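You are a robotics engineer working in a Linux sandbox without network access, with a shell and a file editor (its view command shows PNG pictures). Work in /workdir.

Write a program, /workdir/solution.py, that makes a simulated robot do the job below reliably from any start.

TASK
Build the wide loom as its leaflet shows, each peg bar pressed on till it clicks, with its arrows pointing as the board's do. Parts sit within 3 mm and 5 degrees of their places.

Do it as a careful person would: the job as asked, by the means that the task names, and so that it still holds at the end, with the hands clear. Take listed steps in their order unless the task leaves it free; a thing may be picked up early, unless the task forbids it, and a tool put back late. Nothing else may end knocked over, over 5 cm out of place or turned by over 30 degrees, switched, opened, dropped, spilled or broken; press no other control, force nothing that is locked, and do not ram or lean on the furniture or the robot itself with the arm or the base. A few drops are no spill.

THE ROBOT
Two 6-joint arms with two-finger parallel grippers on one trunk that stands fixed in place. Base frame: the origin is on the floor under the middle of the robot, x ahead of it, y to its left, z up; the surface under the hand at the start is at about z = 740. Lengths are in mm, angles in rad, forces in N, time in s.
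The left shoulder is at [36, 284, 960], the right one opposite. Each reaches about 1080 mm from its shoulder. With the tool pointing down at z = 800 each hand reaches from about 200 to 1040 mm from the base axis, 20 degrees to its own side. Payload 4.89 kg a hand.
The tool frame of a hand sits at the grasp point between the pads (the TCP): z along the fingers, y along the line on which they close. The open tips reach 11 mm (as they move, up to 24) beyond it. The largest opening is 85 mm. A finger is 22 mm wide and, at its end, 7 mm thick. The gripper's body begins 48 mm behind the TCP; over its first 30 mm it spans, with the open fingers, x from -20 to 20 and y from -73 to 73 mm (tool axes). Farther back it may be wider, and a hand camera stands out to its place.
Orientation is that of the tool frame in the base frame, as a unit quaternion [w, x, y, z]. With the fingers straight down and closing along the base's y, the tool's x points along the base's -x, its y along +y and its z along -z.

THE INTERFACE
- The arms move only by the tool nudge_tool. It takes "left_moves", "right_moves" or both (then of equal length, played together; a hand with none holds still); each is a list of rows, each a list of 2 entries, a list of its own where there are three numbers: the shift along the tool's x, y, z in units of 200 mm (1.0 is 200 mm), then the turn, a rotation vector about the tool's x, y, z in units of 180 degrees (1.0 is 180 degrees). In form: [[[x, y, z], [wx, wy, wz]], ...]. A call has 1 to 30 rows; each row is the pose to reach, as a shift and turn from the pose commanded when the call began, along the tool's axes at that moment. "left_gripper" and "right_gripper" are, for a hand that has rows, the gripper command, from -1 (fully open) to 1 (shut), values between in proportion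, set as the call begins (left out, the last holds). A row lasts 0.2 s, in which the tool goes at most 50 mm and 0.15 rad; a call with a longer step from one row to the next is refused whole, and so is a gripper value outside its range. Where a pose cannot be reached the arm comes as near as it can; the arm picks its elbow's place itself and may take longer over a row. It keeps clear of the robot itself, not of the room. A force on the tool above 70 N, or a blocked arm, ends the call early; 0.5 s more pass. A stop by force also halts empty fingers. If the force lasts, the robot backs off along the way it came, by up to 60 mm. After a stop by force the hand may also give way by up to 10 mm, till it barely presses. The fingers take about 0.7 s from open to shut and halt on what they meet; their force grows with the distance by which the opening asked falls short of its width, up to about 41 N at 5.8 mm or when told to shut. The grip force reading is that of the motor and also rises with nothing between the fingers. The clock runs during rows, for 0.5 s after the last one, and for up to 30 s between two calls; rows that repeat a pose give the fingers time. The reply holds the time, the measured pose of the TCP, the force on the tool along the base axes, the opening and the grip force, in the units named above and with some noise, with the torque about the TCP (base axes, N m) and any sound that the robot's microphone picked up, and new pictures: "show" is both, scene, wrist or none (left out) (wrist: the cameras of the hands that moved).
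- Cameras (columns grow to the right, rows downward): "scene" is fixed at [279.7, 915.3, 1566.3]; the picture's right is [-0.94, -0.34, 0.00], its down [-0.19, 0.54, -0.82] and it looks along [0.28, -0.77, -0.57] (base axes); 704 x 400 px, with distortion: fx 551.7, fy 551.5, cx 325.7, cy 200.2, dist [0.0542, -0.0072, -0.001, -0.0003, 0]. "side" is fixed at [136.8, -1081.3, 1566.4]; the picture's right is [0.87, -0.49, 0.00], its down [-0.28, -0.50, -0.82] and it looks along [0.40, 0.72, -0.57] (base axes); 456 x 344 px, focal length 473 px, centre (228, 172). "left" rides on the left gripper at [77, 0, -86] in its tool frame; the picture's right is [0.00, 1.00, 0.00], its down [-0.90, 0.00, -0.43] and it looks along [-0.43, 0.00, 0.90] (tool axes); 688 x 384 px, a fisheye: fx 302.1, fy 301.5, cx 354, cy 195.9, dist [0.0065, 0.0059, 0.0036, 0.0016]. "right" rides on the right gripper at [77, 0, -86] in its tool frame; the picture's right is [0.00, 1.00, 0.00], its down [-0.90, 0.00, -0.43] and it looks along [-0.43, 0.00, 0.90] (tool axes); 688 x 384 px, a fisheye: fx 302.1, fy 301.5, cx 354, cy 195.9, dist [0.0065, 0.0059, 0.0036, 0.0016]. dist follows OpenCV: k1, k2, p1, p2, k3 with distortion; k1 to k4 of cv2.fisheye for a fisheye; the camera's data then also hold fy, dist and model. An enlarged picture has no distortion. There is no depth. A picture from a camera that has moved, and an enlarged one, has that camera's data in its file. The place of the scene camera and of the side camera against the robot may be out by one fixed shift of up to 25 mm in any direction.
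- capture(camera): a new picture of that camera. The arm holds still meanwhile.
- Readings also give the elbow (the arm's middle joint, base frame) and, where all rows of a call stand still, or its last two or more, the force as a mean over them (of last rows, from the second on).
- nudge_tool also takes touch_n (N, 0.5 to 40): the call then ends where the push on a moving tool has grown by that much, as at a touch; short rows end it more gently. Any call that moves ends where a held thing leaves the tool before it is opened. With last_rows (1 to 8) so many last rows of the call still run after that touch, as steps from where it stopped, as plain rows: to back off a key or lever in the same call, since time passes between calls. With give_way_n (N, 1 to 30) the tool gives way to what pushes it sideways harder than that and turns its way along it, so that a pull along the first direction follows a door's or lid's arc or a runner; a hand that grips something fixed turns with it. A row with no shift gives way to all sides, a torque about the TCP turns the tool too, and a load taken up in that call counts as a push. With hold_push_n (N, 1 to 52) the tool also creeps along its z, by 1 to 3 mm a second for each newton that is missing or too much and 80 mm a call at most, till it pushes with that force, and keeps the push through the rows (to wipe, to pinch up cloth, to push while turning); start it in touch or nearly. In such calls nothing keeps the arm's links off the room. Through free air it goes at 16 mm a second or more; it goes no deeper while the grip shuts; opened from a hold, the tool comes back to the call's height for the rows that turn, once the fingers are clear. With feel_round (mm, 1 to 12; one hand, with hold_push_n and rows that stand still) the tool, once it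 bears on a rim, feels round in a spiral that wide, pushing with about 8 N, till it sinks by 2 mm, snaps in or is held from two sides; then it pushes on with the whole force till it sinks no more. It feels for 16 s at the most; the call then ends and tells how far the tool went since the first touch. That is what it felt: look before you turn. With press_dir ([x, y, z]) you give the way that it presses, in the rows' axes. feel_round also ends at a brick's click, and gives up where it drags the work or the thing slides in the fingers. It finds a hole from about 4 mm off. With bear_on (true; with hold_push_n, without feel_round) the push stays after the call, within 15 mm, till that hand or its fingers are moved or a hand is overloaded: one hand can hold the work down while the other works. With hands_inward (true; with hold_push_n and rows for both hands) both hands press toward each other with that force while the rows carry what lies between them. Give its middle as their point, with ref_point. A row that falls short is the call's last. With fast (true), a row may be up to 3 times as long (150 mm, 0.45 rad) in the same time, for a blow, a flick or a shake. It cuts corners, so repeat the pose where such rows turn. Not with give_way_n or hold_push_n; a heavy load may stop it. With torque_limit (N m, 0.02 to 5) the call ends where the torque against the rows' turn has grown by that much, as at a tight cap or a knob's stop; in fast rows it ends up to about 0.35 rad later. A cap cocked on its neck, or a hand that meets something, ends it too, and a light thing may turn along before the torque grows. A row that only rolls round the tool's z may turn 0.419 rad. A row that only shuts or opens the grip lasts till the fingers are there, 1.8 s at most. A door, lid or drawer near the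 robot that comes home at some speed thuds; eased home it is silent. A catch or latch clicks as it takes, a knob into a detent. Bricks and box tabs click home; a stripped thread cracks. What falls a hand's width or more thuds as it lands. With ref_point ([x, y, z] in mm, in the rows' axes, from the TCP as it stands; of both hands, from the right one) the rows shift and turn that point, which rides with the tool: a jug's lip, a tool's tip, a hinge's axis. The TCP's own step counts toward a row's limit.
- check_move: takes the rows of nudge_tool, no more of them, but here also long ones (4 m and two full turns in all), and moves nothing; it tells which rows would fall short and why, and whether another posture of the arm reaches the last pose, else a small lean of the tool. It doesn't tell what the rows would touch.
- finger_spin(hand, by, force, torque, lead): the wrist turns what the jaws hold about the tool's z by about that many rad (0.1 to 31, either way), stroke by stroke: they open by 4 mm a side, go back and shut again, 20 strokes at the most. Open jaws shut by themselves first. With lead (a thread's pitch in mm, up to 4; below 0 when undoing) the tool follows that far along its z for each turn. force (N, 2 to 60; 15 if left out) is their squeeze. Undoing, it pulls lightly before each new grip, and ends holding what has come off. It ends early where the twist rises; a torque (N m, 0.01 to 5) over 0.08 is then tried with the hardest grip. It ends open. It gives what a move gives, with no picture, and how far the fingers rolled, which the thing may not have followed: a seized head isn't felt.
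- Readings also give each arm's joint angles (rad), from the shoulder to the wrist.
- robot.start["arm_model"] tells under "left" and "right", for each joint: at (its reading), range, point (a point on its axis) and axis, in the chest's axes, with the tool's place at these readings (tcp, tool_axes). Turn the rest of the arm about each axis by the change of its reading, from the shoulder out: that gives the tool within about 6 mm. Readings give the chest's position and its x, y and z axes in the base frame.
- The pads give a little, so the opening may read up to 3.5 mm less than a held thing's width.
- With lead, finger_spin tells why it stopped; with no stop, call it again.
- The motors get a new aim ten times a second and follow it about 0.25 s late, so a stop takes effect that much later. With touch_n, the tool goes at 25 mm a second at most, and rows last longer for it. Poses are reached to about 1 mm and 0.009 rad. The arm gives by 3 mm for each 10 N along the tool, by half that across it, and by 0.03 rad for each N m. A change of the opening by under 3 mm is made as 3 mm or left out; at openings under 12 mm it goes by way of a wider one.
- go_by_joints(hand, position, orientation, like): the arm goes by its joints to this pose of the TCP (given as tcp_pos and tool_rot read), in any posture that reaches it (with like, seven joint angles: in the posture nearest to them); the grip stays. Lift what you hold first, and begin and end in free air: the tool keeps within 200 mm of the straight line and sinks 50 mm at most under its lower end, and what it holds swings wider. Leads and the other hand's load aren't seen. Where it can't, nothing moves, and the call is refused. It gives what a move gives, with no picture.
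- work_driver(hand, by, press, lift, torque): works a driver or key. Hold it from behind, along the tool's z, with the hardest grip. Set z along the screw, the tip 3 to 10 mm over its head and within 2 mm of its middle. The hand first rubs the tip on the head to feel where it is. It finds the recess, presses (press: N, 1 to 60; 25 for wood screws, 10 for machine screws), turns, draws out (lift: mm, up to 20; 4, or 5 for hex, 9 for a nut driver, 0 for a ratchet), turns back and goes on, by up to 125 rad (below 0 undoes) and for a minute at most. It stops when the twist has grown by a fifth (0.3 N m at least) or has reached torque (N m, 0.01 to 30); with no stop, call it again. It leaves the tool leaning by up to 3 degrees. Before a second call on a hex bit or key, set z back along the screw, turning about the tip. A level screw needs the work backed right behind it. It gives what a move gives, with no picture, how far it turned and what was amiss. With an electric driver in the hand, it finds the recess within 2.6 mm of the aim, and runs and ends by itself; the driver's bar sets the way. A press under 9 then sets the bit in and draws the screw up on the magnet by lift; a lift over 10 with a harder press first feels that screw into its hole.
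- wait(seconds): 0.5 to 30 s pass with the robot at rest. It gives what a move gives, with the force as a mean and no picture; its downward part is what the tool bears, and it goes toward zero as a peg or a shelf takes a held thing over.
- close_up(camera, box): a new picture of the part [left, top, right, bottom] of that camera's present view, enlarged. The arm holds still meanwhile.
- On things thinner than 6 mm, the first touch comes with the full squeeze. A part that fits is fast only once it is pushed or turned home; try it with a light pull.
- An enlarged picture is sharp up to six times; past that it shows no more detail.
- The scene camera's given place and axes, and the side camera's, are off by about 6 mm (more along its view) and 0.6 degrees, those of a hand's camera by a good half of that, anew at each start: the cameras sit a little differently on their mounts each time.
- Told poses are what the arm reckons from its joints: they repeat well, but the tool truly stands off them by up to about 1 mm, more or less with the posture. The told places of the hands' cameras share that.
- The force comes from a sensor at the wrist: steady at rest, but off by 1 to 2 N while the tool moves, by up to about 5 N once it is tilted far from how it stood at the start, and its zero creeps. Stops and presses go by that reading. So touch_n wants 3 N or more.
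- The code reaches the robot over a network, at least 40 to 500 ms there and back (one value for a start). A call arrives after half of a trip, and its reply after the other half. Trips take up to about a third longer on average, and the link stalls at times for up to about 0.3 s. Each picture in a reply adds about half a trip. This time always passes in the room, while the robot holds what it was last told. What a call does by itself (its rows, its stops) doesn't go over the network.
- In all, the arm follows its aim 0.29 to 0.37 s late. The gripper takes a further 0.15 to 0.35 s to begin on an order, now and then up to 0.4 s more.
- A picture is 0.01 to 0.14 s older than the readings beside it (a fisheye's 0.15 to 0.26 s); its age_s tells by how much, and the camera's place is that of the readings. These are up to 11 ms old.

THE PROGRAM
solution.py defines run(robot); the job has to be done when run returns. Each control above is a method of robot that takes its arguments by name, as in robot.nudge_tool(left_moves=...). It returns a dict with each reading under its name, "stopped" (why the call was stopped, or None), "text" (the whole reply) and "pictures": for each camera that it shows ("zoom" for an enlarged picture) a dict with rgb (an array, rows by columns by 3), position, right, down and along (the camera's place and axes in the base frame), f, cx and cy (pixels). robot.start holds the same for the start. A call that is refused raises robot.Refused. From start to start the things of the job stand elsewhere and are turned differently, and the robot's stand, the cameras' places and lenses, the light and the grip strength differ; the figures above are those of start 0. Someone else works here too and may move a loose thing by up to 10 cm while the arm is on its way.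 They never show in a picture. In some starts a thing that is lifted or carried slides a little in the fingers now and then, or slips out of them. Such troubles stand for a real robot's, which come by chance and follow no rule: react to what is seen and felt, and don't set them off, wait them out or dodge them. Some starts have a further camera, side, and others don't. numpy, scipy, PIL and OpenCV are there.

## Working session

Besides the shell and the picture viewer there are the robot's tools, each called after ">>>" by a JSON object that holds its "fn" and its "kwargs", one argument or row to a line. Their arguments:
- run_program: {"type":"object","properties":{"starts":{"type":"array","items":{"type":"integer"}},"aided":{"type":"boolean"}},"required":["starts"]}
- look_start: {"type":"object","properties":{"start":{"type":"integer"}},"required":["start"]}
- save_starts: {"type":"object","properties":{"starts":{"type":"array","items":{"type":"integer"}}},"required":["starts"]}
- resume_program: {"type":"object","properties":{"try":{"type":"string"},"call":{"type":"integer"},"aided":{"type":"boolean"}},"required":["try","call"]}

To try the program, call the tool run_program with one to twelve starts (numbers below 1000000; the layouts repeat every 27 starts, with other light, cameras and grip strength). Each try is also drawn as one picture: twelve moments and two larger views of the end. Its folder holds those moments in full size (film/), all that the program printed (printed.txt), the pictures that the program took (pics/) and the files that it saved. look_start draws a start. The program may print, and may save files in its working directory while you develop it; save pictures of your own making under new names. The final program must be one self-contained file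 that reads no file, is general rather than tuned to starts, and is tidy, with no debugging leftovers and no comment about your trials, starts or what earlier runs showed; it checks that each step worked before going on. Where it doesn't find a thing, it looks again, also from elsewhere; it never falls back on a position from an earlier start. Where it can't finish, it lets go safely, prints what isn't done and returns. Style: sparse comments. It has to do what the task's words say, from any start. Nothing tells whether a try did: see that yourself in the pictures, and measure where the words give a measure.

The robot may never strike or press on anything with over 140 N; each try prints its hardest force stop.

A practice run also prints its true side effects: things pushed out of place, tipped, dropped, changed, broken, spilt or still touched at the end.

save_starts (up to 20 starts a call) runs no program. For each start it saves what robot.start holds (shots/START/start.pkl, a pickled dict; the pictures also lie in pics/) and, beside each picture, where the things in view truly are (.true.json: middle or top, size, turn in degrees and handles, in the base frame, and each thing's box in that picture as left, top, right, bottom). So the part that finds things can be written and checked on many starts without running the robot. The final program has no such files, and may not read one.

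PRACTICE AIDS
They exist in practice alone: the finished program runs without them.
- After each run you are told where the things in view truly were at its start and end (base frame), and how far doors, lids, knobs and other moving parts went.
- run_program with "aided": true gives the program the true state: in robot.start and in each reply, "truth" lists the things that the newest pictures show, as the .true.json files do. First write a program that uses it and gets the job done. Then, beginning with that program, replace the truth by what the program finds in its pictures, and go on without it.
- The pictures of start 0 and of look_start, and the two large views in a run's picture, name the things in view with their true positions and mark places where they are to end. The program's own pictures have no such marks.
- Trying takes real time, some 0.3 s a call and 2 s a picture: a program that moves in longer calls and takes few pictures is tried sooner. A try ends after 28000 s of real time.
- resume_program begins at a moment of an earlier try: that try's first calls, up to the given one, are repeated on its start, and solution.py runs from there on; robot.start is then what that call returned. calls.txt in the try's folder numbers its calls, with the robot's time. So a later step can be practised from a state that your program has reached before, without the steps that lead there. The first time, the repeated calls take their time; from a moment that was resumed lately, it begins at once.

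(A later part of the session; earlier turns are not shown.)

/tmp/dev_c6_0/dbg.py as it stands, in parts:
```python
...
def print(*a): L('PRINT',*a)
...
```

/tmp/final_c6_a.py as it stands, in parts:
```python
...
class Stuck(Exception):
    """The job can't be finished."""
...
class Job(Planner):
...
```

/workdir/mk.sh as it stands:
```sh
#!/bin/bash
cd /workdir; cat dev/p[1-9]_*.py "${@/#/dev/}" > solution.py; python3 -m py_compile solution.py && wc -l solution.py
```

>>> {"fn": "run_program", "kwargs": {
  "starts": [108,109,110,111,112,113,114,115,116,117,118,119]
}}

```text
start 108: the program ran to its end; ended at 1279 s after 608 calls; force stops 0; side effects: none; picture: runs/033_start108/film.png
truly, at the start (base frame, mm): loom board middle [540.0, -116.0, 755.0], turned -34.0 degrees; stud rail middle [853.0, -167.0, 748.0], turned -9.0 degrees; stud rail middle [871.0, -1.0, 748.0], turned 175.0 degrees; stud rail middle [906.0, -210.0, 748.0], turned 5.0 degrees; stud rail middle [519.0, 135.0, 748.0], turned 118.0 degrees; pink peg bar middle [742.0, -142.0, 748.0], turned -99.0 degrees; pink peg bar middle [726.0, 122.0, 753.0], turned -84.0 degrees; teal peg bar middle [686.0, -435.0, 748.0], turned -159.0 degrees; teal peg bar middle [777.0, 206.0, 748.0], turned 179.0 degrees; yellow peg bar middle [758.0, -311.0, 748.0], turned -119.0 degrees; yellow peg bar middle [796.0, 100.0, 753.0], turned -113.0 degrees; teal peg bar middle [903.0, -394.0, 748.0], turned 32.0 degrees; teal peg bar middle [920.0, 179.0, 748.0], turned 78.0 degrees; pink peg bar middle [604.0, 222.0, 748.0], turned -175.0 degrees; pink peg bar middle [611.0, -326.0, 748.0], turned -126.0 degrees; small gear middle [766.0, -505.0, 768.0], turned -90.0 degrees
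truly, at the end (base frame, mm): loom board middle [540.0, -116.0, 755.0], turned -34.0 degrees; stud rail middle [562.0, -128.0, 768.0], turned -34.0 degrees; stud rail middle [521.0, -100.0, 768.0], turned 146.0 degrees; stud rail middle [603.0, -156.0, 768.0], turned -34.0 degrees; stud rail middle [480.0, -71.0, 768.0], turned -34.0 degrees; pink peg bar middle [551.0, -179.0, 785.0], turned -34.0 degrees; pink peg bar middle [523.0, -43.0, 785.0], turned -34.0 degrees; teal peg bar middle [600.0, -125.0, 785.0], turned -34.0 degrees; teal peg bar middle [518.0, -69.0, 785.0], turned -35.0 degrees; yellow peg bar middle [578.0, -139.0, 785.0], turned -35.0 degrees; yellow peg bar middle [496.0, -83.0, 785.0], turned -35.0 degrees; teal peg bar middle [573.0, -165.0, 785.0], turned -35.0 degrees; teal peg bar middle [491.0, -108.0, 785.0], turned -35.0 degrees; pink peg bar middle [469.0, -122.0, 785.0], turned -35.0 degrees; pink peg bar middle [606.0, -100.0, 785.0], turned -34.0 degrees; large gear middle [666.0, -555.0, 767.0], turned -90.0 degrees
Fitted part 1 of 14 (rail)
Fitted part 2 of 14 (rail)
Fitted part 3 of 14 (rail)
Trying again: a part does not lie as it was seen
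Fitted part 4 of 14 (rail)
Trying again: a part has slid in the fingers
Fitted part 5 of 14 (yellow)
Fitted part 6 of 14 (yellow)
Fitted part 7 of 14 (teal)
Fitted part 8 of 14 (teal)
Fitted part 9 of 14 (teal)
Trying again: a part has slid in the fingers
Fitted part 10 of 14 (teal)
Trying again: the part left the fingers
Fitted part 11 of 14 (pink)
Fitted part 12 of 14 (pink)
Fitted part 13 of 14 (pink)
Trying again: the part left the fingers
Fitted part 14 of 14 (pink)
The loom is built.

start 109: the program ran to its end; ended at 1153 s after 539 calls; force stops 0; side effects: none; picture: runs/033_start109/film.png
truly, at the start (base frame, mm): loom board middle [543.0, 37.0, 755.0], turned 158.0 degrees; stud rail middle [868.0, -51.0, 748.0], turned 7.0 degrees; stud rail middle [860.0, 127.0, 748.0], turned 1.0 degrees; stud rail middle [735.0, 86.0, 748.0], turned 11.0 degrees; stud rail middle [906.0, 119.0, 748.0], turned -1.0 degrees; pink peg bar middle [497.0, -177.0, 748.0], turned -38.0 degrees; pink peg bar middle [758.0, 346.0, 748.0], turned -153.0 degrees; teal peg bar middle [745.0, -153.0, 748.0], turned 7.0 degrees; teal peg bar middle [552.0, 321.0, 748.0], turned 21.0 degrees; yellow peg bar middle [662.0, -280.0, 748.0], turned 106.0 degrees; yellow peg bar middle [918.0, 251.0, 748.0], turned 5.0 degrees; teal peg bar middle [759.0, -241.0, 748.0], turned 139.0 degrees; teal peg bar middle [755.0, 234.0, 753.0], turned -60.0 degrees; pink peg bar middle [492.0, 233.0, 748.0], turned -164.0 degrees; pink peg bar middle [793.0, 39.0, 748.0], turned -90.0 degrees; large gear middle [666.0, -405.0, 767.0], turned -90.0 degrees
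truly, at the end (base frame, mm): loom board middle [543.0, 37.0, 755.0], turned 158.0 degrees; stud rail middle [612.0, 6.0, 768.0], turned 158.0 degrees; stud rail middle [519.0, 43.0, 768.0], turned -22.0 degrees; stud rail middle [566.0, 25.0, 768.0], turned -22.0 degrees; stud rail middle [473.0, 62.0, 768.0], turned 158.0 degrees; pink peg bar middle [576.0, -31.0, 785.0], turned 158.0 degrees; pink peg bar middle [483.0, 6.0, 785.0], turned 158.0 degrees; teal peg bar middle [575.0, -5.0, 785.0], turned 158.0 degrees; teal peg bar middle [500.0, 77.0, 785.0], turned 158.0 degrees; yellow peg bar middle [500.0, 51.0, 785.0], turned 159.0 degrees; yellow peg bar middle [593.0, 14.0, 785.0], turned 158.0 degrees; teal peg bar middle [593.0, 40.0, 785.0], turned 158.0 degrees; teal peg bar middle [482.0, 32.0, 785.0], turned 158.0 degrees; pink peg bar middle [611.0, 59.0, 785.0], turned 158.0 degrees; pink peg bar middle [518.0, 96.0, 785.0], turned 158.0 degrees; large gear middle [666.0, -405.0, 767.0], turned -90.0 degrees
Fitted part 1 of 14 (rail)
Fitted part 2 of 14 (rail)
Fitted part 3 of 14 (rail)
Fitted part 4 of 14 (rail)
Fitted part 5 of 14 (yellow)
Fitted part 6 of 14 (yellow)
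Fitted part 7 of 14 (teal)
Fitted part 8 of 14 (teal)
Fitted part 9 of 14 (teal)
Fitted part 10 of 14 (teal)
Fitted part 11 of 14 (pink)
Fitted part 12 of 14 (pink)
Fitted part 13 of 14 (pink)
Fitted part 14 of 14 (pink)
The loom is built.

start 110: the program ran to its end; ended at 1262 s after 535 calls; force stops 0; side effects: none; picture: runs/033_start110/film.png
truly, at the start (base frame, mm): loom board middle [679.0, -28.0, 755.0], turned -87.0 degrees; stud rail middle [804.0, -92.0, 748.0], turned -8.0 degrees; stud rail middle [850.0, 275.0, 748.0], turned 177.0 degrees; stud rail middle [852.0, -86.0, 748.0], turned -3.0 degrees; stud rail middle [830.0, 78.0, 748.0], turned -6.0 degrees; pink peg bar middle [453.0, -33.0, 748.0], turned -177.0 degrees; pink peg bar middle [465.0, 262.0, 748.0], turned 74.0 degrees; teal peg bar middle [467.0, -246.0, 748.0], turned 40.0 degrees; teal peg bar middle [693.0, 310.0, 748.0], turned -79.0 degrees; yellow peg bar middle [675.0, -247.0, 748.0], turned 170.0 degrees; yellow peg bar middle [622.0, 183.0, 748.0], turned 10.0 degrees; teal peg bar middle [498.0, -93.0, 748.0], turned 171.0 degrees; teal peg bar middle [711.0, 177.0, 753.0], turned -80.0 degrees; pink peg bar middle [500.0, 130.0, 748.0], turned -120.0 degrees; pink peg bar middle [724.0, -329.0, 748.0], turned 169.0 degrees; small gear middle [716.0, -405.0, 768.0], turned -90.0 degrees
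truly, at the end (base frame, mm): loom board middle [679.0, -28.0, 755.0], turned -87.0 degrees; stud rail middle [686.0, -103.0, 768.0], turned -87.0 degrees; stud rail middle [677.0, 47.0, 768.0], turned -87.0 degrees; stud rail middle [684.0, -53.0, 768.0], turned -87.0 degrees; stud rail middle [680.0, -3.0, 768.0], turned 93.0 degrees; pink peg bar middle [631.0, 24.0, 785.0], turned -86.0 degrees; pink peg bar middle [732.0, -70.0, 785.0], turned -87.0 degrees; teal peg bar middle [709.0, -82.0, 785.0], turned -87.0 degrees; teal peg bar middle [655.0, 15.0, 785.0], turned -86.0 degrees; yellow peg bar middle [685.0, -73.0, 785.0], turned -87.0 degrees; yellow peg bar middle [679.0, 27.0, 785.0], turned -87.0 degrees; teal peg bar middle [661.0, -84.0, 785.0], turned -87.0 degrees; teal peg bar middle [703.0, 18.0, 785.0], turned -87.0 degrees; pink peg bar middle [726.0, 30.0, 785.0], turned -87.0 degrees; pink peg bar middle [637.0, -76.0, 785.0], turned -87.0 degrees; large gear middle [616.0, -455.0, 767.0], turned -90.0 degrees
Fitted part 1 of 14 (rail)
Fitted part 2 of 14 (rail)
Fitted part 3 of 14 (rail)
Fitted part 4 of 14 (rail)
Fitted part 5 of 14 (yellow)
Fitted part 6 of 14 (yellow)
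Fitted part 7 of 14 (teal)
Fitted part 8 of 14 (teal)
Fitted part 9 of 14 (teal)
Fitted part 10 of 14 (teal)
Trying again: a part does not lie as it was seen
Fitted part 11 of 14 (pink)
Fitted part 12 of 14 (pink)
Fitted part 13 of 14 (pink)
Fitted part 14 of 14 (pink)
The loom is built.

start 111: the program ran to its end; ended at 1280 s after 588 calls; force stops 0; side effects: none; picture: runs/033_start111/film.png
truly, at the start (base frame, mm): loom board middle [653.0, -62.0, 755.0], turned -86.0 degrees; stud rail middle [805.0, -162.0, 748.0], turned 7.0 degrees; stud rail middle [785.0, 104.0, 748.0], turned -1.0 degrees; stud rail middle [853.0, -170.0, 748.0], turned -2.0 degrees; stud rail middle [843.0, 64.0, 748.0], turned 21.0 degrees; pink peg bar middle [449.0, -183.0, 748.0], turned 67.0 degrees; pink peg bar middle [432.0, 85.0, 748.0], turned -120.0 degrees; teal peg bar middle [600.0, -301.0, 753.0], turned -85.0 degrees; teal peg bar middle [585.0, 194.0, 748.0], turned -89.0 degrees; yellow peg bar middle [437.0, -317.0, 748.0], turned 147.0 degrees; yellow peg bar middle [778.0, 279.0, 748.0], turned 145.0 degrees; teal peg bar middle [845.0, -342.0, 748.0], turned -163.0 degrees; teal peg bar middle [685.0, 187.0, 748.0], turned -13.0 degrees; pink peg bar middle [681.0, 109.0, 748.0], turned 11.0 degrees; pink peg bar middle [680.0, -266.0, 748.0], turned 42.0 degrees; small gear middle [716.0, -455.0, 768.0], turned -90.0 degrees
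truly, at the end (base frame, mm): loom board middle [653.0, -62.0, 755.0], turned -86.0 degrees; stud rail middle [661.0, -137.0, 768.0], turned -86.0 degrees; stud rail middle [654.0, -37.0, 768.0], turned 94.0 degrees; stud rail middle [658.0, -87.0, 768.0], turned 94.0 degrees; stud rail middle [651.0, 13.0, 768.0], turned 94.0 degrees; pink peg bar middle [611.0, -110.0, 785.0], turned -86.0 degrees; pink peg bar middle [604.0, -10.0, 785.0], turned -86.0 degrees; teal peg bar middle [684.0, -115.0, 785.0], turned -86.0 degrees; teal peg bar middle [677.0, -15.0, 785.0], turned -85.0 degrees; yellow peg bar middle [659.0, -107.0, 785.0], turned -85.0 degrees; yellow peg bar middle [652.0, -7.0, 785.0], turned -86.0 degrees; teal peg bar middle [636.0, -118.0, 785.0], turned -86.0 degrees; teal peg bar middle [629.0, -19.0, 785.0], turned -86.0 degrees; pink peg bar middle [700.0, -4.0, 785.0], turned -86.0 degrees; pink peg bar middle [707.0, -103.0, 785.0], turned -86.0 degrees; large gear middle [616.0, -505.0, 767.0], turned -90.0 degrees
Fitted part 1 of 14 (rail)
Trying again: a part does not lie as it was seen
Fitted part 2 of 14 (rail)
Fitted part 3 of 14 (rail)
Fitted part 4 of 14 (rail)
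Fitted part 5 of 14 (yellow)
Fitted part 6 of 14 (yellow)
Fitted part 7 of 14 (teal)
Fitted part 8 of 14 (teal)
Fitted part 9 of 14 (teal)
Fitted part 10 of 14 (teal)
Trying again: the fingers did not get hold of a part
Fitted part 11 of 14 (pink)
Fitted part 12 of 14 (pink)
Fitted part 13 of 14 (pink)
Trying again: the fingers did not get hold of a part
Fitted part 14 of 14 (pink)
The loom is built.

start 112: the program ran to its end; ended at 1507 s after 589 calls; force stops 0; side effects: none; picture: runs/033_start112/film.png
truly, at the start (base frame, mm): loom board middle [752.0, -86.0, 755.0], turned -97.0 degrees; stud rail middle [905.0, -191.0, 748.0], turned 4.0 degrees; stud rail middle [821.0, 144.0, 748.0], turned 10.0 degrees; stud rail middle [963.0, -236.0, 748.0], turned 178.0 degrees; stud rail middle [945.0, -20.0, 748.0], turned -4.0 degrees; pink peg bar middle [523.0, -167.0, 748.0], turned 84.0 degrees; pink peg bar middle [560.0, 53.0, 748.0], turned -88.0 degrees; teal peg bar middle [543.0, -398.0, 748.0], turned 40.0 degrees; teal peg bar middle [892.0, -10.0, 748.0], turned 93.0 degrees; yellow peg bar middle [892.0, -408.0, 748.0], turned 177.0 degrees; yellow peg bar middle [942.0, 255.0, 748.0], turned 7.0 degrees; teal peg bar middle [841.0, -301.0, 748.0], turned -106.0 degrees; teal peg bar middle [689.0, 103.0, 748.0], turned 15.0 degrees; pink peg bar middle [931.0, 147.0, 748.0], turned -115.0 degrees; pink peg bar middle [617.0, -261.0, 753.0], turned -74.0 degrees; large gear middle [716.0, -555.0, 767.0], turned -90.0 degrees
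truly, at the end (base frame, mm): loom board middle [752.0, -86.0, 755.0], turned -97.0 degrees; stud rail middle [745.0, -161.0, 768.0], turned -97.0 degrees; stud rail middle [763.0, -12.0, 768.0], turned 83.0 degrees; stud rail middle [751.0, -111.0, 768.0], turned 83.0 degrees; stud rail middle [757.0, -62.0, 768.0], turned 83.0 degrees; pink peg bar middle [796.0, -137.0, 785.0], turned -97.0 degrees; pink peg bar middle [809.0, -38.0, 785.0], turned -97.0 degrees; teal peg bar middle [736.0, -39.0, 785.0], turned -96.0 degrees; teal peg bar middle [771.0, -144.0, 785.0], turned -97.0 degrees; yellow peg bar middle [749.0, -131.0, 785.0], turned -97.0 degrees; yellow peg bar middle [761.0, -32.0, 785.0], turned -97.0 degrees; teal peg bar middle [724.0, -138.0, 785.0], turned -96.0 degrees; teal peg bar middle [783.0, -45.0, 785.0], turned -97.0 degrees; pink peg bar middle [713.0, -26.0, 785.0], turned -97.0 degrees; pink peg bar middle [701.0, -125.0, 785.0], turned -97.0 degrees; large gear middle [716.0, -555.0, 767.0], turned -90.0 degrees
Fitted part 1 of 14 (rail)
Fitted part 2 of 14 (rail)
Fitted part 3 of 14 (rail)
Fitted part 4 of 14 (rail)
Fitted part 5 of 14 (yellow)
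Fitted part 6 of 14 (yellow)
Fitted part 7 of 14 (teal)
Fitted part 8 of 14 (teal)
Fitted part 9 of 14 (teal)
Fitted part 10 of 14 (teal)
Fitted part 11 of 14 (pink)
Fitted part 12 of 14 (pink)
Fitted part 13 of 14 (pink)
Fitted part 14 of 14 (pink)
The loom is built.

start 113: the program ran to its end; ended at 1153 s after 538 calls; force stops 0; side effects: none; picture: runs/033_start113/film.png
truly, at the start (base frame, mm): loom board middle [729.0, 0.0, 755.0], turned -91.0 degrees; stud rail middle [857.0, -136.0, 748.0], turned -7.0 degrees; stud rail middle [841.0, 229.0, 748.0], turned -163.0 degrees; stud rail middle [791.0, -326.0, 748.0], turned 100.0 degrees; stud rail middle [887.0, 57.0, 748.0], turned -157.0 degrees; pink peg bar middle [884.0, -255.0, 748.0], turned 170.0 degrees; pink peg bar middle [511.0, 3.0, 748.0], turned -71.0 degrees; teal peg bar middle [533.0, -111.0, 748.0], turned 37.0 degrees; teal peg bar middle [492.0, 188.0, 748.0], turned -43.0 degrees; yellow peg bar middle [775.0, -228.0, 753.0], turned 87.0 degrees; yellow peg bar middle [775.0, 244.0, 748.0], turned 89.0 degrees; teal peg bar middle [611.0, -130.0, 748.0], turned -91.0 degrees; teal peg bar middle [598.0, 138.0, 748.0], turned -81.0 degrees; pink peg bar middle [617.0, 333.0, 748.0], turned 156.0 degrees; pink peg bar middle [625.0, -244.0, 748.0], turned -164.0 degrees; small gear middle [766.0, -405.0, 768.0], turned -90.0 degrees
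truly, at the end (base frame, mm): loom board middle [729.0, 0.0, 755.0], turned -91.0 degrees; stud rail middle [731.0, -24.0, 768.0], turned -91.0 degrees; stud rail middle [733.0, 76.0, 768.0], turned 89.0 degrees; stud rail middle [730.0, -74.0, 768.0], turned 89.0 degrees; stud rail middle [732.0, 26.0, 768.0], turned -91.0 degrees; pink peg bar middle [780.0, 54.0, 785.0], turned -92.0 degrees; pink peg bar middle [778.0, -46.0, 785.0], turned -91.0 degrees; teal peg bar middle [706.0, -54.0, 785.0], turned -91.0 degrees; teal peg bar middle [708.0, 46.0, 785.0], turned -91.0 degrees; yellow peg bar middle [730.0, -45.0, 785.0], turned -91.0 degrees; yellow peg bar middle [732.0, 55.0, 785.0], turned -91.0 degrees; teal peg bar middle [754.0, -55.0, 785.0], turned -91.0 degrees; teal peg bar middle [756.0, 45.0, 785.0], turned -91.0 degrees; pink peg bar middle [684.0, 56.0, 785.0], turned -91.0 degrees; pink peg bar middle [682.0, -44.0, 785.0], turned -92.0 degrees; large gear middle [666.0, -455.0, 767.0], turned -90.0 degrees
Fitted part 1 of 14 (rail)
Fitted part 2 of 14 (rail)
Fitted part 3 of 14 (rail)
Fitted part 4 of 14 (rail)
Fitted part 5 of 14 (yellow)
Fitted part 6 of 14 (yellow)
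Fitted part 7 of 14 (teal)
Fitted part 8 of 14 (teal)
Fitted part 9 of 14 (teal)
Fitted part 10 of 14 (teal)
Fitted part 11 of 14 (pink)
Fitted part 12 of 14 (pink)
Fitted part 13 of 14 (pink)
Fitted part 14 of 14 (pink)
The loom is built.

start 114: the program ran to its end; ended at 1369 s after 553 calls; force stops 0; side effects: none; picture: runs/033_start114/film.png
truly, at the start (base frame, mm): loom board middle [729.0, 50.0, 755.0], turned -90.0 degrees; stud rail middle [855.0, -35.0, 748.0], turned -5.0 degrees; stud rail middle [848.0, 130.0, 748.0], turned 1.0 degrees; stud rail middle [898.0, -58.0, 748.0], turned -4.0 degrees; stud rail middle [895.0, 121.0, 748.0], turned 1.0 degrees; pink peg bar middle [762.0, -169.0, 753.0], turned -98.0 degrees; pink peg bar middle [905.0, 291.0, 748.0], turned 4.0 degrees; teal peg bar middle [548.0, -218.0, 748.0], turned -32.0 degrees; teal peg bar middle [676.0, 336.0, 748.0], turned 53.0 degrees; yellow peg bar middle [659.0, -140.0, 748.0], turned -139.0 degrees; yellow peg bar middle [750.0, 234.0, 748.0], turned -179.0 degrees; teal peg bar middle [844.0, -183.0, 753.0], turned -82.0 degrees; teal peg bar middle [580.0, 102.0, 748.0], turned 94.0 degrees; pink peg bar middle [555.0, 281.0, 748.0], turned 39.0 degrees; pink peg bar middle [814.0, -300.0, 748.0], turned 7.0 degrees; large gear middle [666.0, -405.0, 767.0], turned -90.0 degrees
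truly, at the end (base frame, mm): loom board middle [728.0, 50.0, 755.0], turned -90.0 degrees; stud rail middle [731.0, -25.0, 768.0], turned -90.0 degrees; stud rail middle [731.0, 125.0, 768.0], turned 90.0 degrees; stud rail middle [731.0, 25.0, 768.0], turned -90.0 degrees; stud rail middle [731.0, 75.0, 768.0], turned 90.0 degrees; pink peg bar middle [683.0, 5.0, 785.0], turned -90.0 degrees; pink peg bar middle [683.0, 105.0, 785.0], turned -90.0 degrees; teal peg bar middle [755.0, -5.0, 785.0], turned -91.0 degrees; teal peg bar middle [755.0, 95.0, 785.0], turned -90.0 degrees; yellow peg bar middle [731.0, 5.0, 785.0], turned -91.0 degrees; yellow peg bar middle [731.0, 105.0, 785.0], turned -90.0 degrees; teal peg bar middle [707.0, -5.0, 785.0], turned -91.0 degrees; teal peg bar middle [707.0, 95.0, 785.0], turned -89.0 degrees; pink peg bar middle [779.0, 5.0, 785.0], turned -90.0 degrees; pink peg bar middle [779.0, 105.0, 785.0], turned -90.0 degrees; large gear middle [666.0, -405.0, 767.0], turned -90.0 degrees
Fitted part 1 of 14 (rail)
Fitted part 2 of 14 (rail)
Fitted part 3 of 14 (rail)
Fitted part 4 of 14 (rail)
Fitted part 5 of 14 (yellow)
Fitted part 6 of 14 (yellow)
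Trying again: a part does not lie as it was seen
Fitted part 7 of 14 (teal)
Fitted part 8 of 14 (teal)
Fitted part 9 of 14 (teal)
Fitted part 10 of 14 (teal)
Fitted part 11 of 14 (pink)
Fitted part 12 of 14 (pink)
Fitted part 13 of 14 (pink)
Fitted part 14 of 14 (pink)
The loom is built.

start 115: the program ran to its end; ended at 1417 s after 635 calls; force stops 0; side effects: none; picture: runs/033_start115/film.png
truly, at the start (base frame, mm): loom board middle [759.0, -94.0, 755.0], turned -86.0 degrees; stud rail middle [532.0, -70.0, 748.0], turned -121.0 degrees; stud rail middle [878.0, 221.0, 748.0], turned -171.0 degrees; stud rail middle [892.0, -199.0, 748.0], turned -1.0 degrees; stud rail middle [893.0, -32.0, 748.0], turned 7.0 degrees; pink peg bar middle [777.0, -300.0, 748.0], turned 46.0 degrees; pink peg bar middle [759.0, 76.0, 748.0], turned -1.0 degrees; teal peg bar middle [656.0, -339.0, 748.0], turned 47.0 degrees; teal peg bar middle [700.0, 200.0, 748.0], turned -37.0 degrees; yellow peg bar middle [888.0, -400.0, 748.0], turned -119.0 degrees; yellow peg bar middle [622.0, 90.0, 748.0], turned 4.0 degrees; teal peg bar middle [489.0, -293.0, 748.0], turned -106.0 degrees; teal peg bar middle [785.0, 165.0, 748.0], turned -86.0 degrees; pink peg bar middle [527.0, 22.0, 748.0], turned 174.0 degrees; pink peg bar middle [574.0, -202.0, 748.0], turned 133.0 degrees; small gear middle [766.0, -505.0, 768.0], turned -90.0 degrees
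truly, at the end (base frame, mm): loom board middle [759.0, -94.0, 755.0], turned -86.0 degrees; stud rail middle [767.0, -168.0, 768.0], turned 94.0 degrees; stud rail middle [757.0, -19.0, 768.0], turned 94.0 degrees; stud rail middle [764.0, -118.0, 768.0], turned -86.0 degrees; stud rail middle [760.0, -69.0, 768.0], turned -86.0 degrees; pink peg bar middle [717.0, -142.0, 785.0], turned -86.0 degrees; pink peg bar middle [813.0, -135.0, 785.0], turned -86.0 degrees; teal peg bar middle [742.0, -150.0, 785.0], turned -86.0 degrees; teal peg bar middle [735.0, -50.0, 785.0], turned -86.0 degrees; yellow peg bar middle [765.0, -139.0, 785.0], turned -86.0 degrees; yellow peg bar middle [758.0, -39.0, 785.0], turned -86.0 degrees; teal peg bar middle [789.0, -147.0, 785.0], turned -86.0 degrees; teal peg bar middle [783.0, -47.0, 785.0], turned -85.0 degrees; pink peg bar middle [710.0, -42.0, 785.0], turned -86.0 degrees; pink peg bar middle [806.0, -36.0, 785.0], turned -86.0 degrees; large gear middle [666.0, -555.0, 767.0], turned -90.0 degrees
Fitted part 1 of 14 (rail)
Fitted part 2 of 14 (rail)
Fitted part 3 of 14 (rail)
Fitted part 4 of 14 (rail)
Trying again: the part left the fingers
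Fitted part 5 of 14 (yellow)
Fitted part 6 of 14 (yellow)
Fitted part 7 of 14 (teal)
Fitted part 8 of 14 (teal)
Fitted part 9 of 14 (teal)
Trying again: the part left the fingers
Trying again: the part left the fingers
Fitted part 10 of 14 (teal)
Trying again: a part has slid in the fingers
Fitted part 11 of 14 (pink)
Trying again: a part has slid in the fingers
Fitted part 12 of 14 (pink)
Fitted part 13 of 14 (pink)
Fitted part 14 of 14 (pink)
The loom is built.

start 116: the program ran to its end; ended at 1332 s after 546 calls; force stops 0; side effects: none; picture: runs/033_start116/film.png
truly, at the start (base frame, mm): loom board middle [666.0, -16.0, 755.0], turned 3.0 degrees; stud rail middle [904.0, -42.0, 748.0], turned 2.0 degrees; stud rail middle [908.0, 140.0, 748.0], turned -5.0 degrees; stud rail middle [950.0, -88.0, 748.0], turned 5.0 degrees; stud rail middle [951.0, 142.0, 748.0], turned 1.0 degrees; pink peg bar middle [701.0, -288.0, 748.0], turned -171.0 degrees; pink peg bar middle [932.0, 300.0, 748.0], turned -90.0 degrees; teal peg bar middle [776.0, -196.0, 753.0], turned -64.0 degrees; teal peg bar middle [666.0, 249.0, 748.0], turned 162.0 degrees; yellow peg bar middle [842.0, -99.0, 753.0], turned 96.0 degrees; yellow peg bar middle [697.0, 143.0, 748.0], turned -48.0 degrees; teal peg bar middle [955.0, -253.0, 748.0], turned -158.0 degrees; teal peg bar middle [836.0, 40.0, 748.0], turned -106.0 degrees; pink peg bar middle [808.0, 407.0, 748.0], turned -153.0 degrees; pink peg bar middle [567.0, -233.0, 748.0], turned 46.0 degrees; large gear middle [716.0, -405.0, 767.0], turned -90.0 degrees
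truly, at the end (base frame, mm): loom board middle [666.0, -16.0, 755.0], turned 3.0 degrees; stud rail middle [641.0, -15.0, 768.0], turned 3.0 degrees; stud rail middle [591.0, -17.0, 768.0], turned 3.0 degrees; stud rail middle [741.0, -10.0, 768.0], turned -177.0 degrees; stud rail middle [691.0, -12.0, 768.0], turned 3.0 degrees; pink peg bar middle [613.0, -64.0, 785.0], turned 3.0 degrees; pink peg bar middle [609.0, 32.0, 785.0], turned 2.0 degrees; teal peg bar middle [622.0, -40.0, 785.0], turned 3.0 degrees; teal peg bar middle [620.0, 8.0, 785.0], turned 3.0 degrees; yellow peg bar middle [611.0, -16.0, 785.0], turned 2.0 degrees; yellow peg bar middle [711.0, -11.0, 785.0], turned 2.0 degrees; teal peg bar middle [722.0, -35.0, 785.0], turned 2.0 degrees; teal peg bar middle [720.0, 13.0, 785.0], turned 2.0 degrees; pink peg bar middle [709.0, 36.0, 785.0], turned 2.0 degrees; pink peg bar middle [713.0, -59.0, 785.0], turned 3.0 degrees; large gear middle [716.0, -405.0, 767.0], turned -90.0 degrees
Fitted part 1 of 14 (rail)
Fitted part 2 of 14 (rail)
Fitted part 3 of 14 (rail)
Fitted part 4 of 14 (rail)
Trying again: a part does not lie as it was seen
Fitted part 5 of 14 (yellow)
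Fitted part 6 of 14 (yellow)
Fitted part 7 of 14 (teal)
Fitted part 8 of 14 (teal)
Fitted part 9 of 14 (teal)
Fitted part 10 of 14 (teal)
Fitted part 11 of 14 (pink)
Fitted part 12 of 14 (pink)
Fitted part 13 of 14 (pink)
Fitted part 14 of 14 (pink)
The loom is built.

start 117: the program ran to its end; ended at 1346 s after 547 calls; force stops 0; side effects: none; picture: runs/033_start117/film.png
truly, at the start (base frame, mm): loom board middle [565.0, -39.0, 755.0], turned 47.0 degrees; stud rail middle [801.0, -215.0, 748.0], turned -2.0 degrees; stud rail middle [809.0, -13.0, 748.0], turned -1.0 degrees; stud rail middle [844.0, -199.0, 748.0], turned -2.0 degrees; stud rail middle [851.0, 78.0, 748.0], turned -1.0 degrees; pink peg bar middle [543.0, -269.0, 748.0], turned 103.0 degrees; pink peg bar middle [432.0, 180.0, 748.0], turned -179.0 degrees; teal peg bar middle [716.0, -255.0, 748.0], turned 152.0 degrees; teal peg bar middle [672.0, 198.0, 748.0], turned 6.0 degrees; yellow peg bar middle [582.0, -392.0, 748.0], turned 36.0 degrees; yellow peg bar middle [749.0, -40.0, 748.0], turned 95.0 degrees; teal peg bar middle [824.0, -393.0, 748.0], turned -50.0 degrees; teal peg bar middle [764.0, 156.0, 753.0], turned -77.0 degrees; pink peg bar middle [834.0, 252.0, 748.0], turned -22.0 degrees; pink peg bar middle [610.0, -273.0, 753.0], turned -80.0 degrees; small gear middle [716.0, -455.0, 768.0], turned -90.0 degrees
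truly, at the end (base frame, mm): loom board middle [565.0, -39.0, 755.0], turned 47.0 degrees; stud rail middle [580.0, -20.0, 768.0], turned -133.0 degrees; stud rail middle [546.0, -56.0, 768.0], turned -133.0 degrees; stud rail middle [512.0, -92.0, 768.0], turned -133.0 degrees; stud rail middle [614.0, 17.0, 768.0], turned -133.0 degrees; pink peg bar middle [560.0, -111.0, 785.0], turned 47.0 degrees; pink peg bar middle [629.0, -38.0, 785.0], turned 47.0 degrees; teal peg bar middle [550.0, -87.0, 785.0], turned 48.0 degrees; teal peg bar middle [583.0, 19.0, 785.0], turned 47.0 degrees; yellow peg bar middle [525.0, -78.0, 785.0], turned 47.0 degrees; yellow peg bar middle [593.0, -5.0, 785.0], turned 47.0 degrees; teal peg bar middle [514.0, -54.0, 785.0], turned 47.0 degrees; teal peg bar middle [618.0, -14.0, 785.0], turned 47.0 degrees; pink peg bar middle [558.0, 28.0, 785.0], turned 47.0 degrees; pink peg bar middle [490.0, -45.0, 785.0], turned 47.0 degrees; large gear middle [616.0, -505.0, 767.0], turned -90.0 degrees
Fitted part 1 of 14 (rail)
Fitted part 2 of 14 (rail)
Fitted part 3 of 14 (rail)
Fitted part 4 of 14 (rail)
Fitted part 5 of 14 (yellow)
Fitted part 6 of 14 (yellow)
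Fitted part 7 of 14 (teal)
Fitted part 8 of 14 (teal)
Fitted part 9 of 14 (teal)
Fitted part 10 of 14 (teal)
Fitted part 11 of 14 (pink)
Fitted part 12 of 14 (pink)
Fitted part 13 of 14 (pink)
Fitted part 14 of 14 (pink)
The loom is built.

start 118: the program ran to its end; ended at 1567 s after 613 calls; force stops 0; side effects: none; picture: runs/033_start118/film.png
truly, at the start (base frame, mm): loom board middle [794.0, 40.0, 755.0], turned -89.0 degrees; stud rail middle [907.0, -61.0, 748.0], turned 0.0 degrees; stud rail middle [893.0, 407.0, 748.0], turned 121.0 degrees; stud rail middle [952.0, -52.0, 748.0], turned -4.0 degrees; stud rail middle [929.0, 141.0, 748.0], turned -171.0 degrees; pink peg bar middle [513.0, -144.0, 748.0], turned 112.0 degrees; pink peg bar middle [1012.0, 313.0, 748.0], turned 5.0 degrees; teal peg bar middle [932.0, -250.0, 748.0], turned 57.0 degrees; teal peg bar middle [619.0, 203.0, 748.0], turned 18.0 degrees; yellow peg bar middle [758.0, -246.0, 748.0], turned -157.0 degrees; yellow peg bar middle [760.0, 234.0, 748.0], turned 164.0 degrees; teal peg bar middle [625.0, -81.0, 748.0], turned 75.0 degrees; teal peg bar middle [761.0, 352.0, 748.0], turned 72.0 degrees; pink peg bar middle [520.0, 270.0, 748.0], turned 176.0 degrees; pink peg bar middle [577.0, 98.0, 748.0], turned -77.0 degrees; beeswax middle [847.0, 645.0, 749.0], turned -82.0 degrees
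truly, at the end (base frame, mm): loom board middle [794.0, 40.0, 755.0], turned -89.0 degrees; stud rail middle [797.0, -35.0, 768.0], turned -89.0 degrees; stud rail middle [795.0, 115.0, 768.0], turned 90.0 degrees; stud rail middle [797.0, 16.0, 768.0], turned -89.0 degrees; stud rail middle [796.0, 66.0, 768.0], turned -89.0 degrees; pink peg bar middle [844.0, 96.0, 785.0], turned -89.0 degrees; pink peg bar middle [845.0, -4.0, 785.0], turned -90.0 degrees; teal peg bar middle [821.0, -14.0, 785.0], turned -90.0 degrees; teal peg bar middle [772.0, 85.0, 785.0], turned -89.0 degrees; yellow peg bar middle [797.0, -5.0, 785.0], turned -89.0 degrees; yellow peg bar middle [796.0, 95.0, 785.0], turned -89.0 degrees; teal peg bar middle [773.0, -15.0, 785.0], turned -90.0 degrees; teal peg bar middle [820.0, 86.0, 785.0], turned -89.0 degrees; pink peg bar middle [748.0, 95.0, 785.0], turned -89.0 degrees; pink peg bar middle [749.0, -5.0, 785.0], turned -90.0 degrees; large gear middle [716.0, -405.0, 767.0], turned -90.0 degrees
Fitted part 1 of 14 (rail)
Fitted part 2 of 14 (rail)
Fitted part 3 of 14 (rail)
Fitted part 4 of 14 (rail)
Fitted part 5 of 14 (yellow)
Fitted part 6 of 14 (yellow)
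Fitted part 7 of 14 (teal)
Fitted part 8 of 14 (teal)
Trying again: a part does not lie as it was seen
Fitted part 9 of 14 (teal)
Fitted part 10 of 14 (teal)
Fitted part 11 of 14 (pink)
Fitted part 12 of 14 (pink)
Fitted part 13 of 14 (pink)
Fitted part 14 of 14 (pink)
The loom is built.

start 119: the program ran to its end; ended at 1342 s after 616 calls; force stops 0; side effects: none; picture: runs/033_start119/film.png
truly, at the start (base frame, mm): loom board middle [674.0, 63.0, 755.0], turned 179.0 degrees; stud rail middle [831.0, -13.0, 748.0], turned -1.0 degrees; stud rail middle [909.0, 30.0, 748.0], turned 7.0 degrees; stud rail middle [889.0, -143.0, 748.0], turned 7.0 degrees; stud rail middle [958.0, 95.0, 748.0], turned -2.0 degrees; pink peg bar middle [622.0, -236.0, 748.0], turned 18.0 degrees; pink peg bar middle [748.0, 346.0, 748.0], turned 79.0 degrees; teal peg bar middle [608.0, -130.0, 748.0], turned -44.0 degrees; teal peg bar middle [652.0, 233.0, 748.0], turned 176.0 degrees; yellow peg bar middle [914.0, -297.0, 748.0], turned -116.0 degrees; yellow peg bar middle [888.0, 185.0, 748.0], turned -97.0 degrees; teal peg bar middle [759.0, -316.0, 748.0], turned 1.0 degrees; teal peg bar middle [816.0, 323.0, 748.0], turned 99.0 degrees; pink peg bar middle [752.0, 217.0, 753.0], turned 78.0 degrees; pink peg bar middle [734.0, -171.0, 753.0], turned -98.0 degrees; beeswax middle [847.0, 595.0, 749.0], turned -82.0 degrees
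truly, at the end (base frame, mm): loom board middle [674.0, 63.0, 755.0], turned 179.0 degrees; stud rail middle [649.0, 61.0, 768.0], turned -1.0 degrees; stud rail middle [699.0, 60.0, 768.0], turned -1.0 degrees; stud rail middle [600.0, 62.0, 768.0], turned -1.0 degrees; stud rail middle [749.0, 59.0, 768.0], turned -1.0 degrees; pink peg bar middle [728.0, 12.0, 785.0], turned 179.0 degrees; pink peg bar middle [730.0, 108.0, 785.0], turned 179.0 degrees; teal peg bar middle [719.0, 36.0, 785.0], turned 179.0 degrees; teal peg bar middle [619.0, 38.0, 785.0], turned 179.0 degrees; yellow peg bar middle [629.0, 62.0, 785.0], turned 179.0 degrees; yellow peg bar middle [729.0, 60.0, 785.0], turned 179.0 degrees; teal peg bar middle [620.0, 86.0, 785.0], turned 179.0 degrees; teal peg bar middle [720.0, 84.0, 785.0], turned 179.0 degrees; pink peg bar middle [630.0, 110.0, 785.0], turned 179.0 degrees; pink peg bar middle [628.0, 14.0, 785.0], turned 179.0 degrees; large gear middle [716.0, -455.0, 767.0], turned -90.0 degrees
Fitted part 1 of 14 (rail)
Trying again: a part does not go into its place
Fitted part 2 of 14 (rail)
Fitted part 3 of 14 (rail)
Fitted part 4 of 14 (rail)
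Fitted part 5 of 14 (yellow)
Fitted part 6 of 14 (yellow)
Fitted part 7 of 14 (teal)
Fitted part 8 of 14 (teal)
Trying again: a part does not lie as it was seen
Fitted part 9 of 14 (teal)
Fitted part 10 of 14 (teal)
Fitted part 11 of 14 (pink)
Fitted part 12 of 14 (pink)
Fitted part 13 of 14 (pink)
Fitted part 14 of 14 (pink)
The loom is built.
```

```bash
cd /workdir && ls runs/033_start119 runs/033_start119/film | head -40; ls runs/033_start119/pics | head -5; ls runs/033_start119/pics | wc -l; sed -n 1,6p runs/033_start119/calls.txt | cut -c1-250; cat > dev/measure.py <<'EOF'
import sys,numpy as np
PL={'r':[(x,0) for x in (-75,-25,25,75)],'y':[(-55,0),(45,0)],'t':[(x,y) for y in(-24,24) for x in(-45,55)],'p':[(x,y) for y in(-48,48) for x in(-55,45)]}
for line in sys.stdin:
    if not line.strip(): continue
    name,*items=[s.split() for s in line.split(';')]
    bx,by,ba=map(float,items[0][1:]); a=np.radians(ba); R=np.array([[np.cos(a),np.sin(a)],[-np.sin(a),np.cos(a)]])
    used=set(); dm=am=0
    for k,x,y,t in items[1:]:
        p=R@(float(x)-bx,float(y)-by)-(0,2.5); d=np.linalg.norm(np.array(PL[k])-p,axis=1); used.add((k,d.argmin()))
        m=180 if k=='r' else 360; dm=max(dm,d.min()); am=max(am,abs((float(t)-ba+m/2)%m-m/2))
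    print(name[0],'places filled',len(used),'worst %.1f mm %.0f deg'%(dm,am))
EOF
python3 dev/measure.py <<'EOF'
108;b 540 -116 -34;r 562 -128 -34;r 521 -100 146;r 603 -156 -34;r 480 -71 -34;p 551 -179 -34;p 523 -43 -34;t 600 -125 -34;t 518 -69 -35;y 578 -139 -35;y 496 -83 -35;t 573 -165 -35;t 491 -108 -35;p 469 -122 -35;p 606 -100 -34
109;b 543 37 158;r 612 6 158;r 519 43 -22;r 566 25 -22;r 473 62 158;p 576 -31 158;p 483 6 158;t 575 -5 158;t 500 77 158;y 500 51 159;y 593 14 158;t 593 40 158;t 482 32 158;p 611 59 158;p 518 96 158
110;b 679 -28 -87;r 686 -103 -87;r 677 47 -87;r 684 -53 -87;r 680 -3 93;p 631 24 -86;p 732 -70 -87;t 709 -82 -87;t 655 15 -86;y 685 -73 -87;y 679 27 -87;t 661 -84 -87;t 703 18 -87;p 726 30 -87;p 637 -76 -87
111;b 653 -62 -86;r 661 -137 -86;r 654 -37 94;r 658 -87 94;r 651 13 94;p 611 -110 -86;p 604 -10 -86;t 684 -115 -86;t 677 -15 -85;y 659 -107 -85;y 652 -7 -86;t 636 -118 -86;t 629 -19 -86;p 700 -4 -86;p 707 -103 -86
112;b 752 -86 -97;r 745 -161 -97;r 763 -12 83;r 751 -111 83;r 757 -62 83;p 796 -137 -97;p 809 -38 -97;t 736 -39 -96;t 771 -144 -97;y 749 -131 -97;y 761 -32 -97;t 724 -138 -96;t 783 -45 -97;p 713 -26 -97;p 701 -125 -97
113;b 729 0 -91;r 731 -24 -91;r 733 76 89;r 730 -74 89;r 732 26 -91;p 780 54 -92;p 778 -46 -91;t 706 -54 -91;t 708 46 -91;y 730 -45 -91;y 732 55 -91;t 754 -55 -91;t 756 45 -91;p 684 56 -91;p 682 -44 -92
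114;b 728 50 -90;r 731 -25 -90;r 731 125 90;r 731 25 -90;r 731 75 90;p 683 5 -90;p 683 105 -90;t 755 -5 -91;t 755 95 -90;y 731 5 -91;y 731 105 -90;t 707 -5 -91;t 707 95 -89;p 779 5 -90;p 779 105 -90
115;b 759 -94 -86;r 767 -168 94;r 757 -19 94;r 764 -118 -86;r 760 -69 -86;p 717 -142 -86;p 813 -135 -86;t 742 -150 -86;t 735 -50 -86;y 765 -139 -86;y 758 -39 -86;t 789 -147 -86;t 783 -47 -85;p 710 -42 -86;p 806 -36 -86
116;b 666 -16 3;r 641 -15 3;r 591 -17 3;r 741 -10 -177;r 691 -12 3;p 613 -64 3;p 609 32 2;t 622 -40 3;t 620 8 3;y 611 -16 2;y 711 -11 2;t 722 -35 2;t 720 13 2;p 709 36 2;p 713 -59 3
117;b 565 -39 47;r 580 -20 -133;r 546 -56 -133;r 512 -92 -133;r 614 17 -133;p 560 -111 47;p 629 -38 47;t 550 -87 48;t 583 19 47;y 525 -78 47;y 593 -5 47;t 514 -54 47;t 618 -14 47;p 558 28 47;p 490 -45 47
118;b 794 40 -89;r 797 -35 -89;r 795 115 90;r 797 16 -89;r 796 66 -89;p 844 96 -89;p 845 -4 -90;t 821 -14 -90;t 772 85 -89;y 797 -5 -89;y 796 95 -89;t 773 -15 -90;t 820 86 -89;p 748 95 -89;p 749 -5 -90
119;b 674 63 179;r 649 61 -1;r 699 60 -1;r 600 62 -1;r 749 59 -1;p 728 12 179;p 730 108 179;t 719 36 179;t 619 38 179;y 629 62 179;y 729 60 179;t 620 86 179;t 720 84 179;p 630 110 179;p 628 14 179
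EOF
```

```text
runs/033_start119:
calls.txt
film
film.png
pics
printed.txt
solution.py

runs/033_start119/film:
00_0s.png
01_39s.png
02_100s.png
03_154s.png
04_221s.png
05_309s.png
06_484s.png
07_665s.png
08_828s.png
09_971s.png
10_1195s.png
11_1342s.png
000_left.json
000_left.png
000_right.json
000_right.png
000_scene.json
228
1 3.5 s nudge_tool
2 5.8 s nudge_tool
3 5.9 s close_up
4 8.9 s nudge_tool
5 9.0 s close_up
6 12.8 s nudge_tool
108 places filled 14 worst 1.3 mm 1 deg
109 places filled 14 worst 1.2 mm 1 deg
110 places filled 14 worst 1.3 mm 1 deg
111 places filled 14 worst 0.8 mm 1 deg
112 places filled 14 worst 0.9 mm 1 deg
113 places filled 14 worst 1.1 mm 1 deg
114 places filled 14 worst 0.5 mm 1 deg
115 places filled 14 worst 1.1 mm 1 deg
116 places filled 14 worst 1.1 mm 1 deg
117 places filled 14 worst 1.1 mm 1 deg
118 places filled 14 worst 1.0 mm 1 deg
119 places filled 14 worst 1.0 mm 0 deg
```

View /workdir/runs/033_start119/film.png

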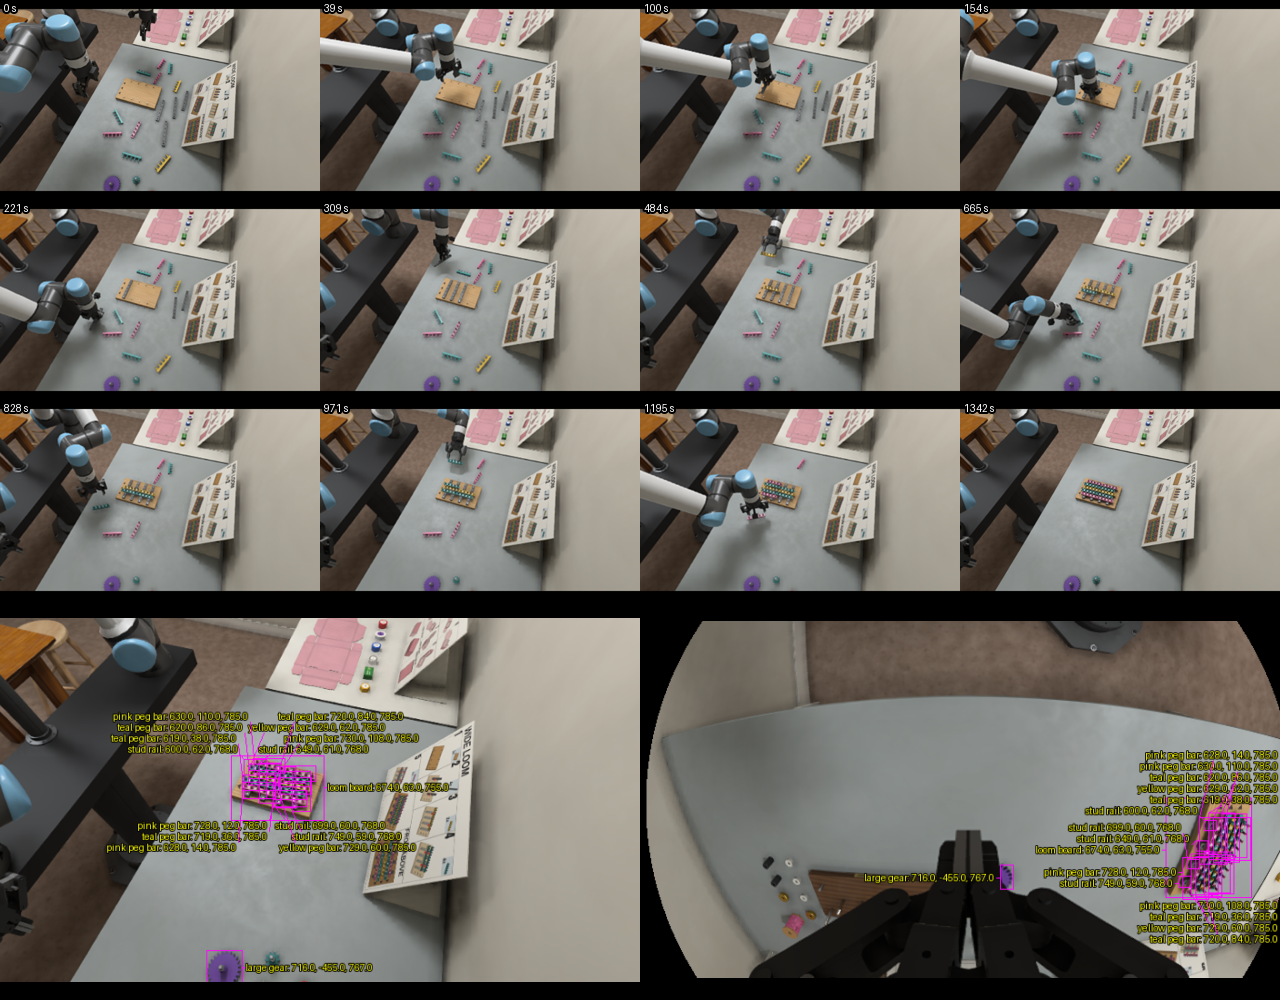

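```bash
cd /workdir && cat > dev/res.py <<'EOF'

_i2=Job.install
def install(self,goal):
    _i2(self,goal)
    if len(self.fitted)>=2 and self.board[1,3]>0: raise Stuck('test over')
Job.install=install
EOF
./mk.sh dbg.py res.py
```

```text
1814 solution.py
```

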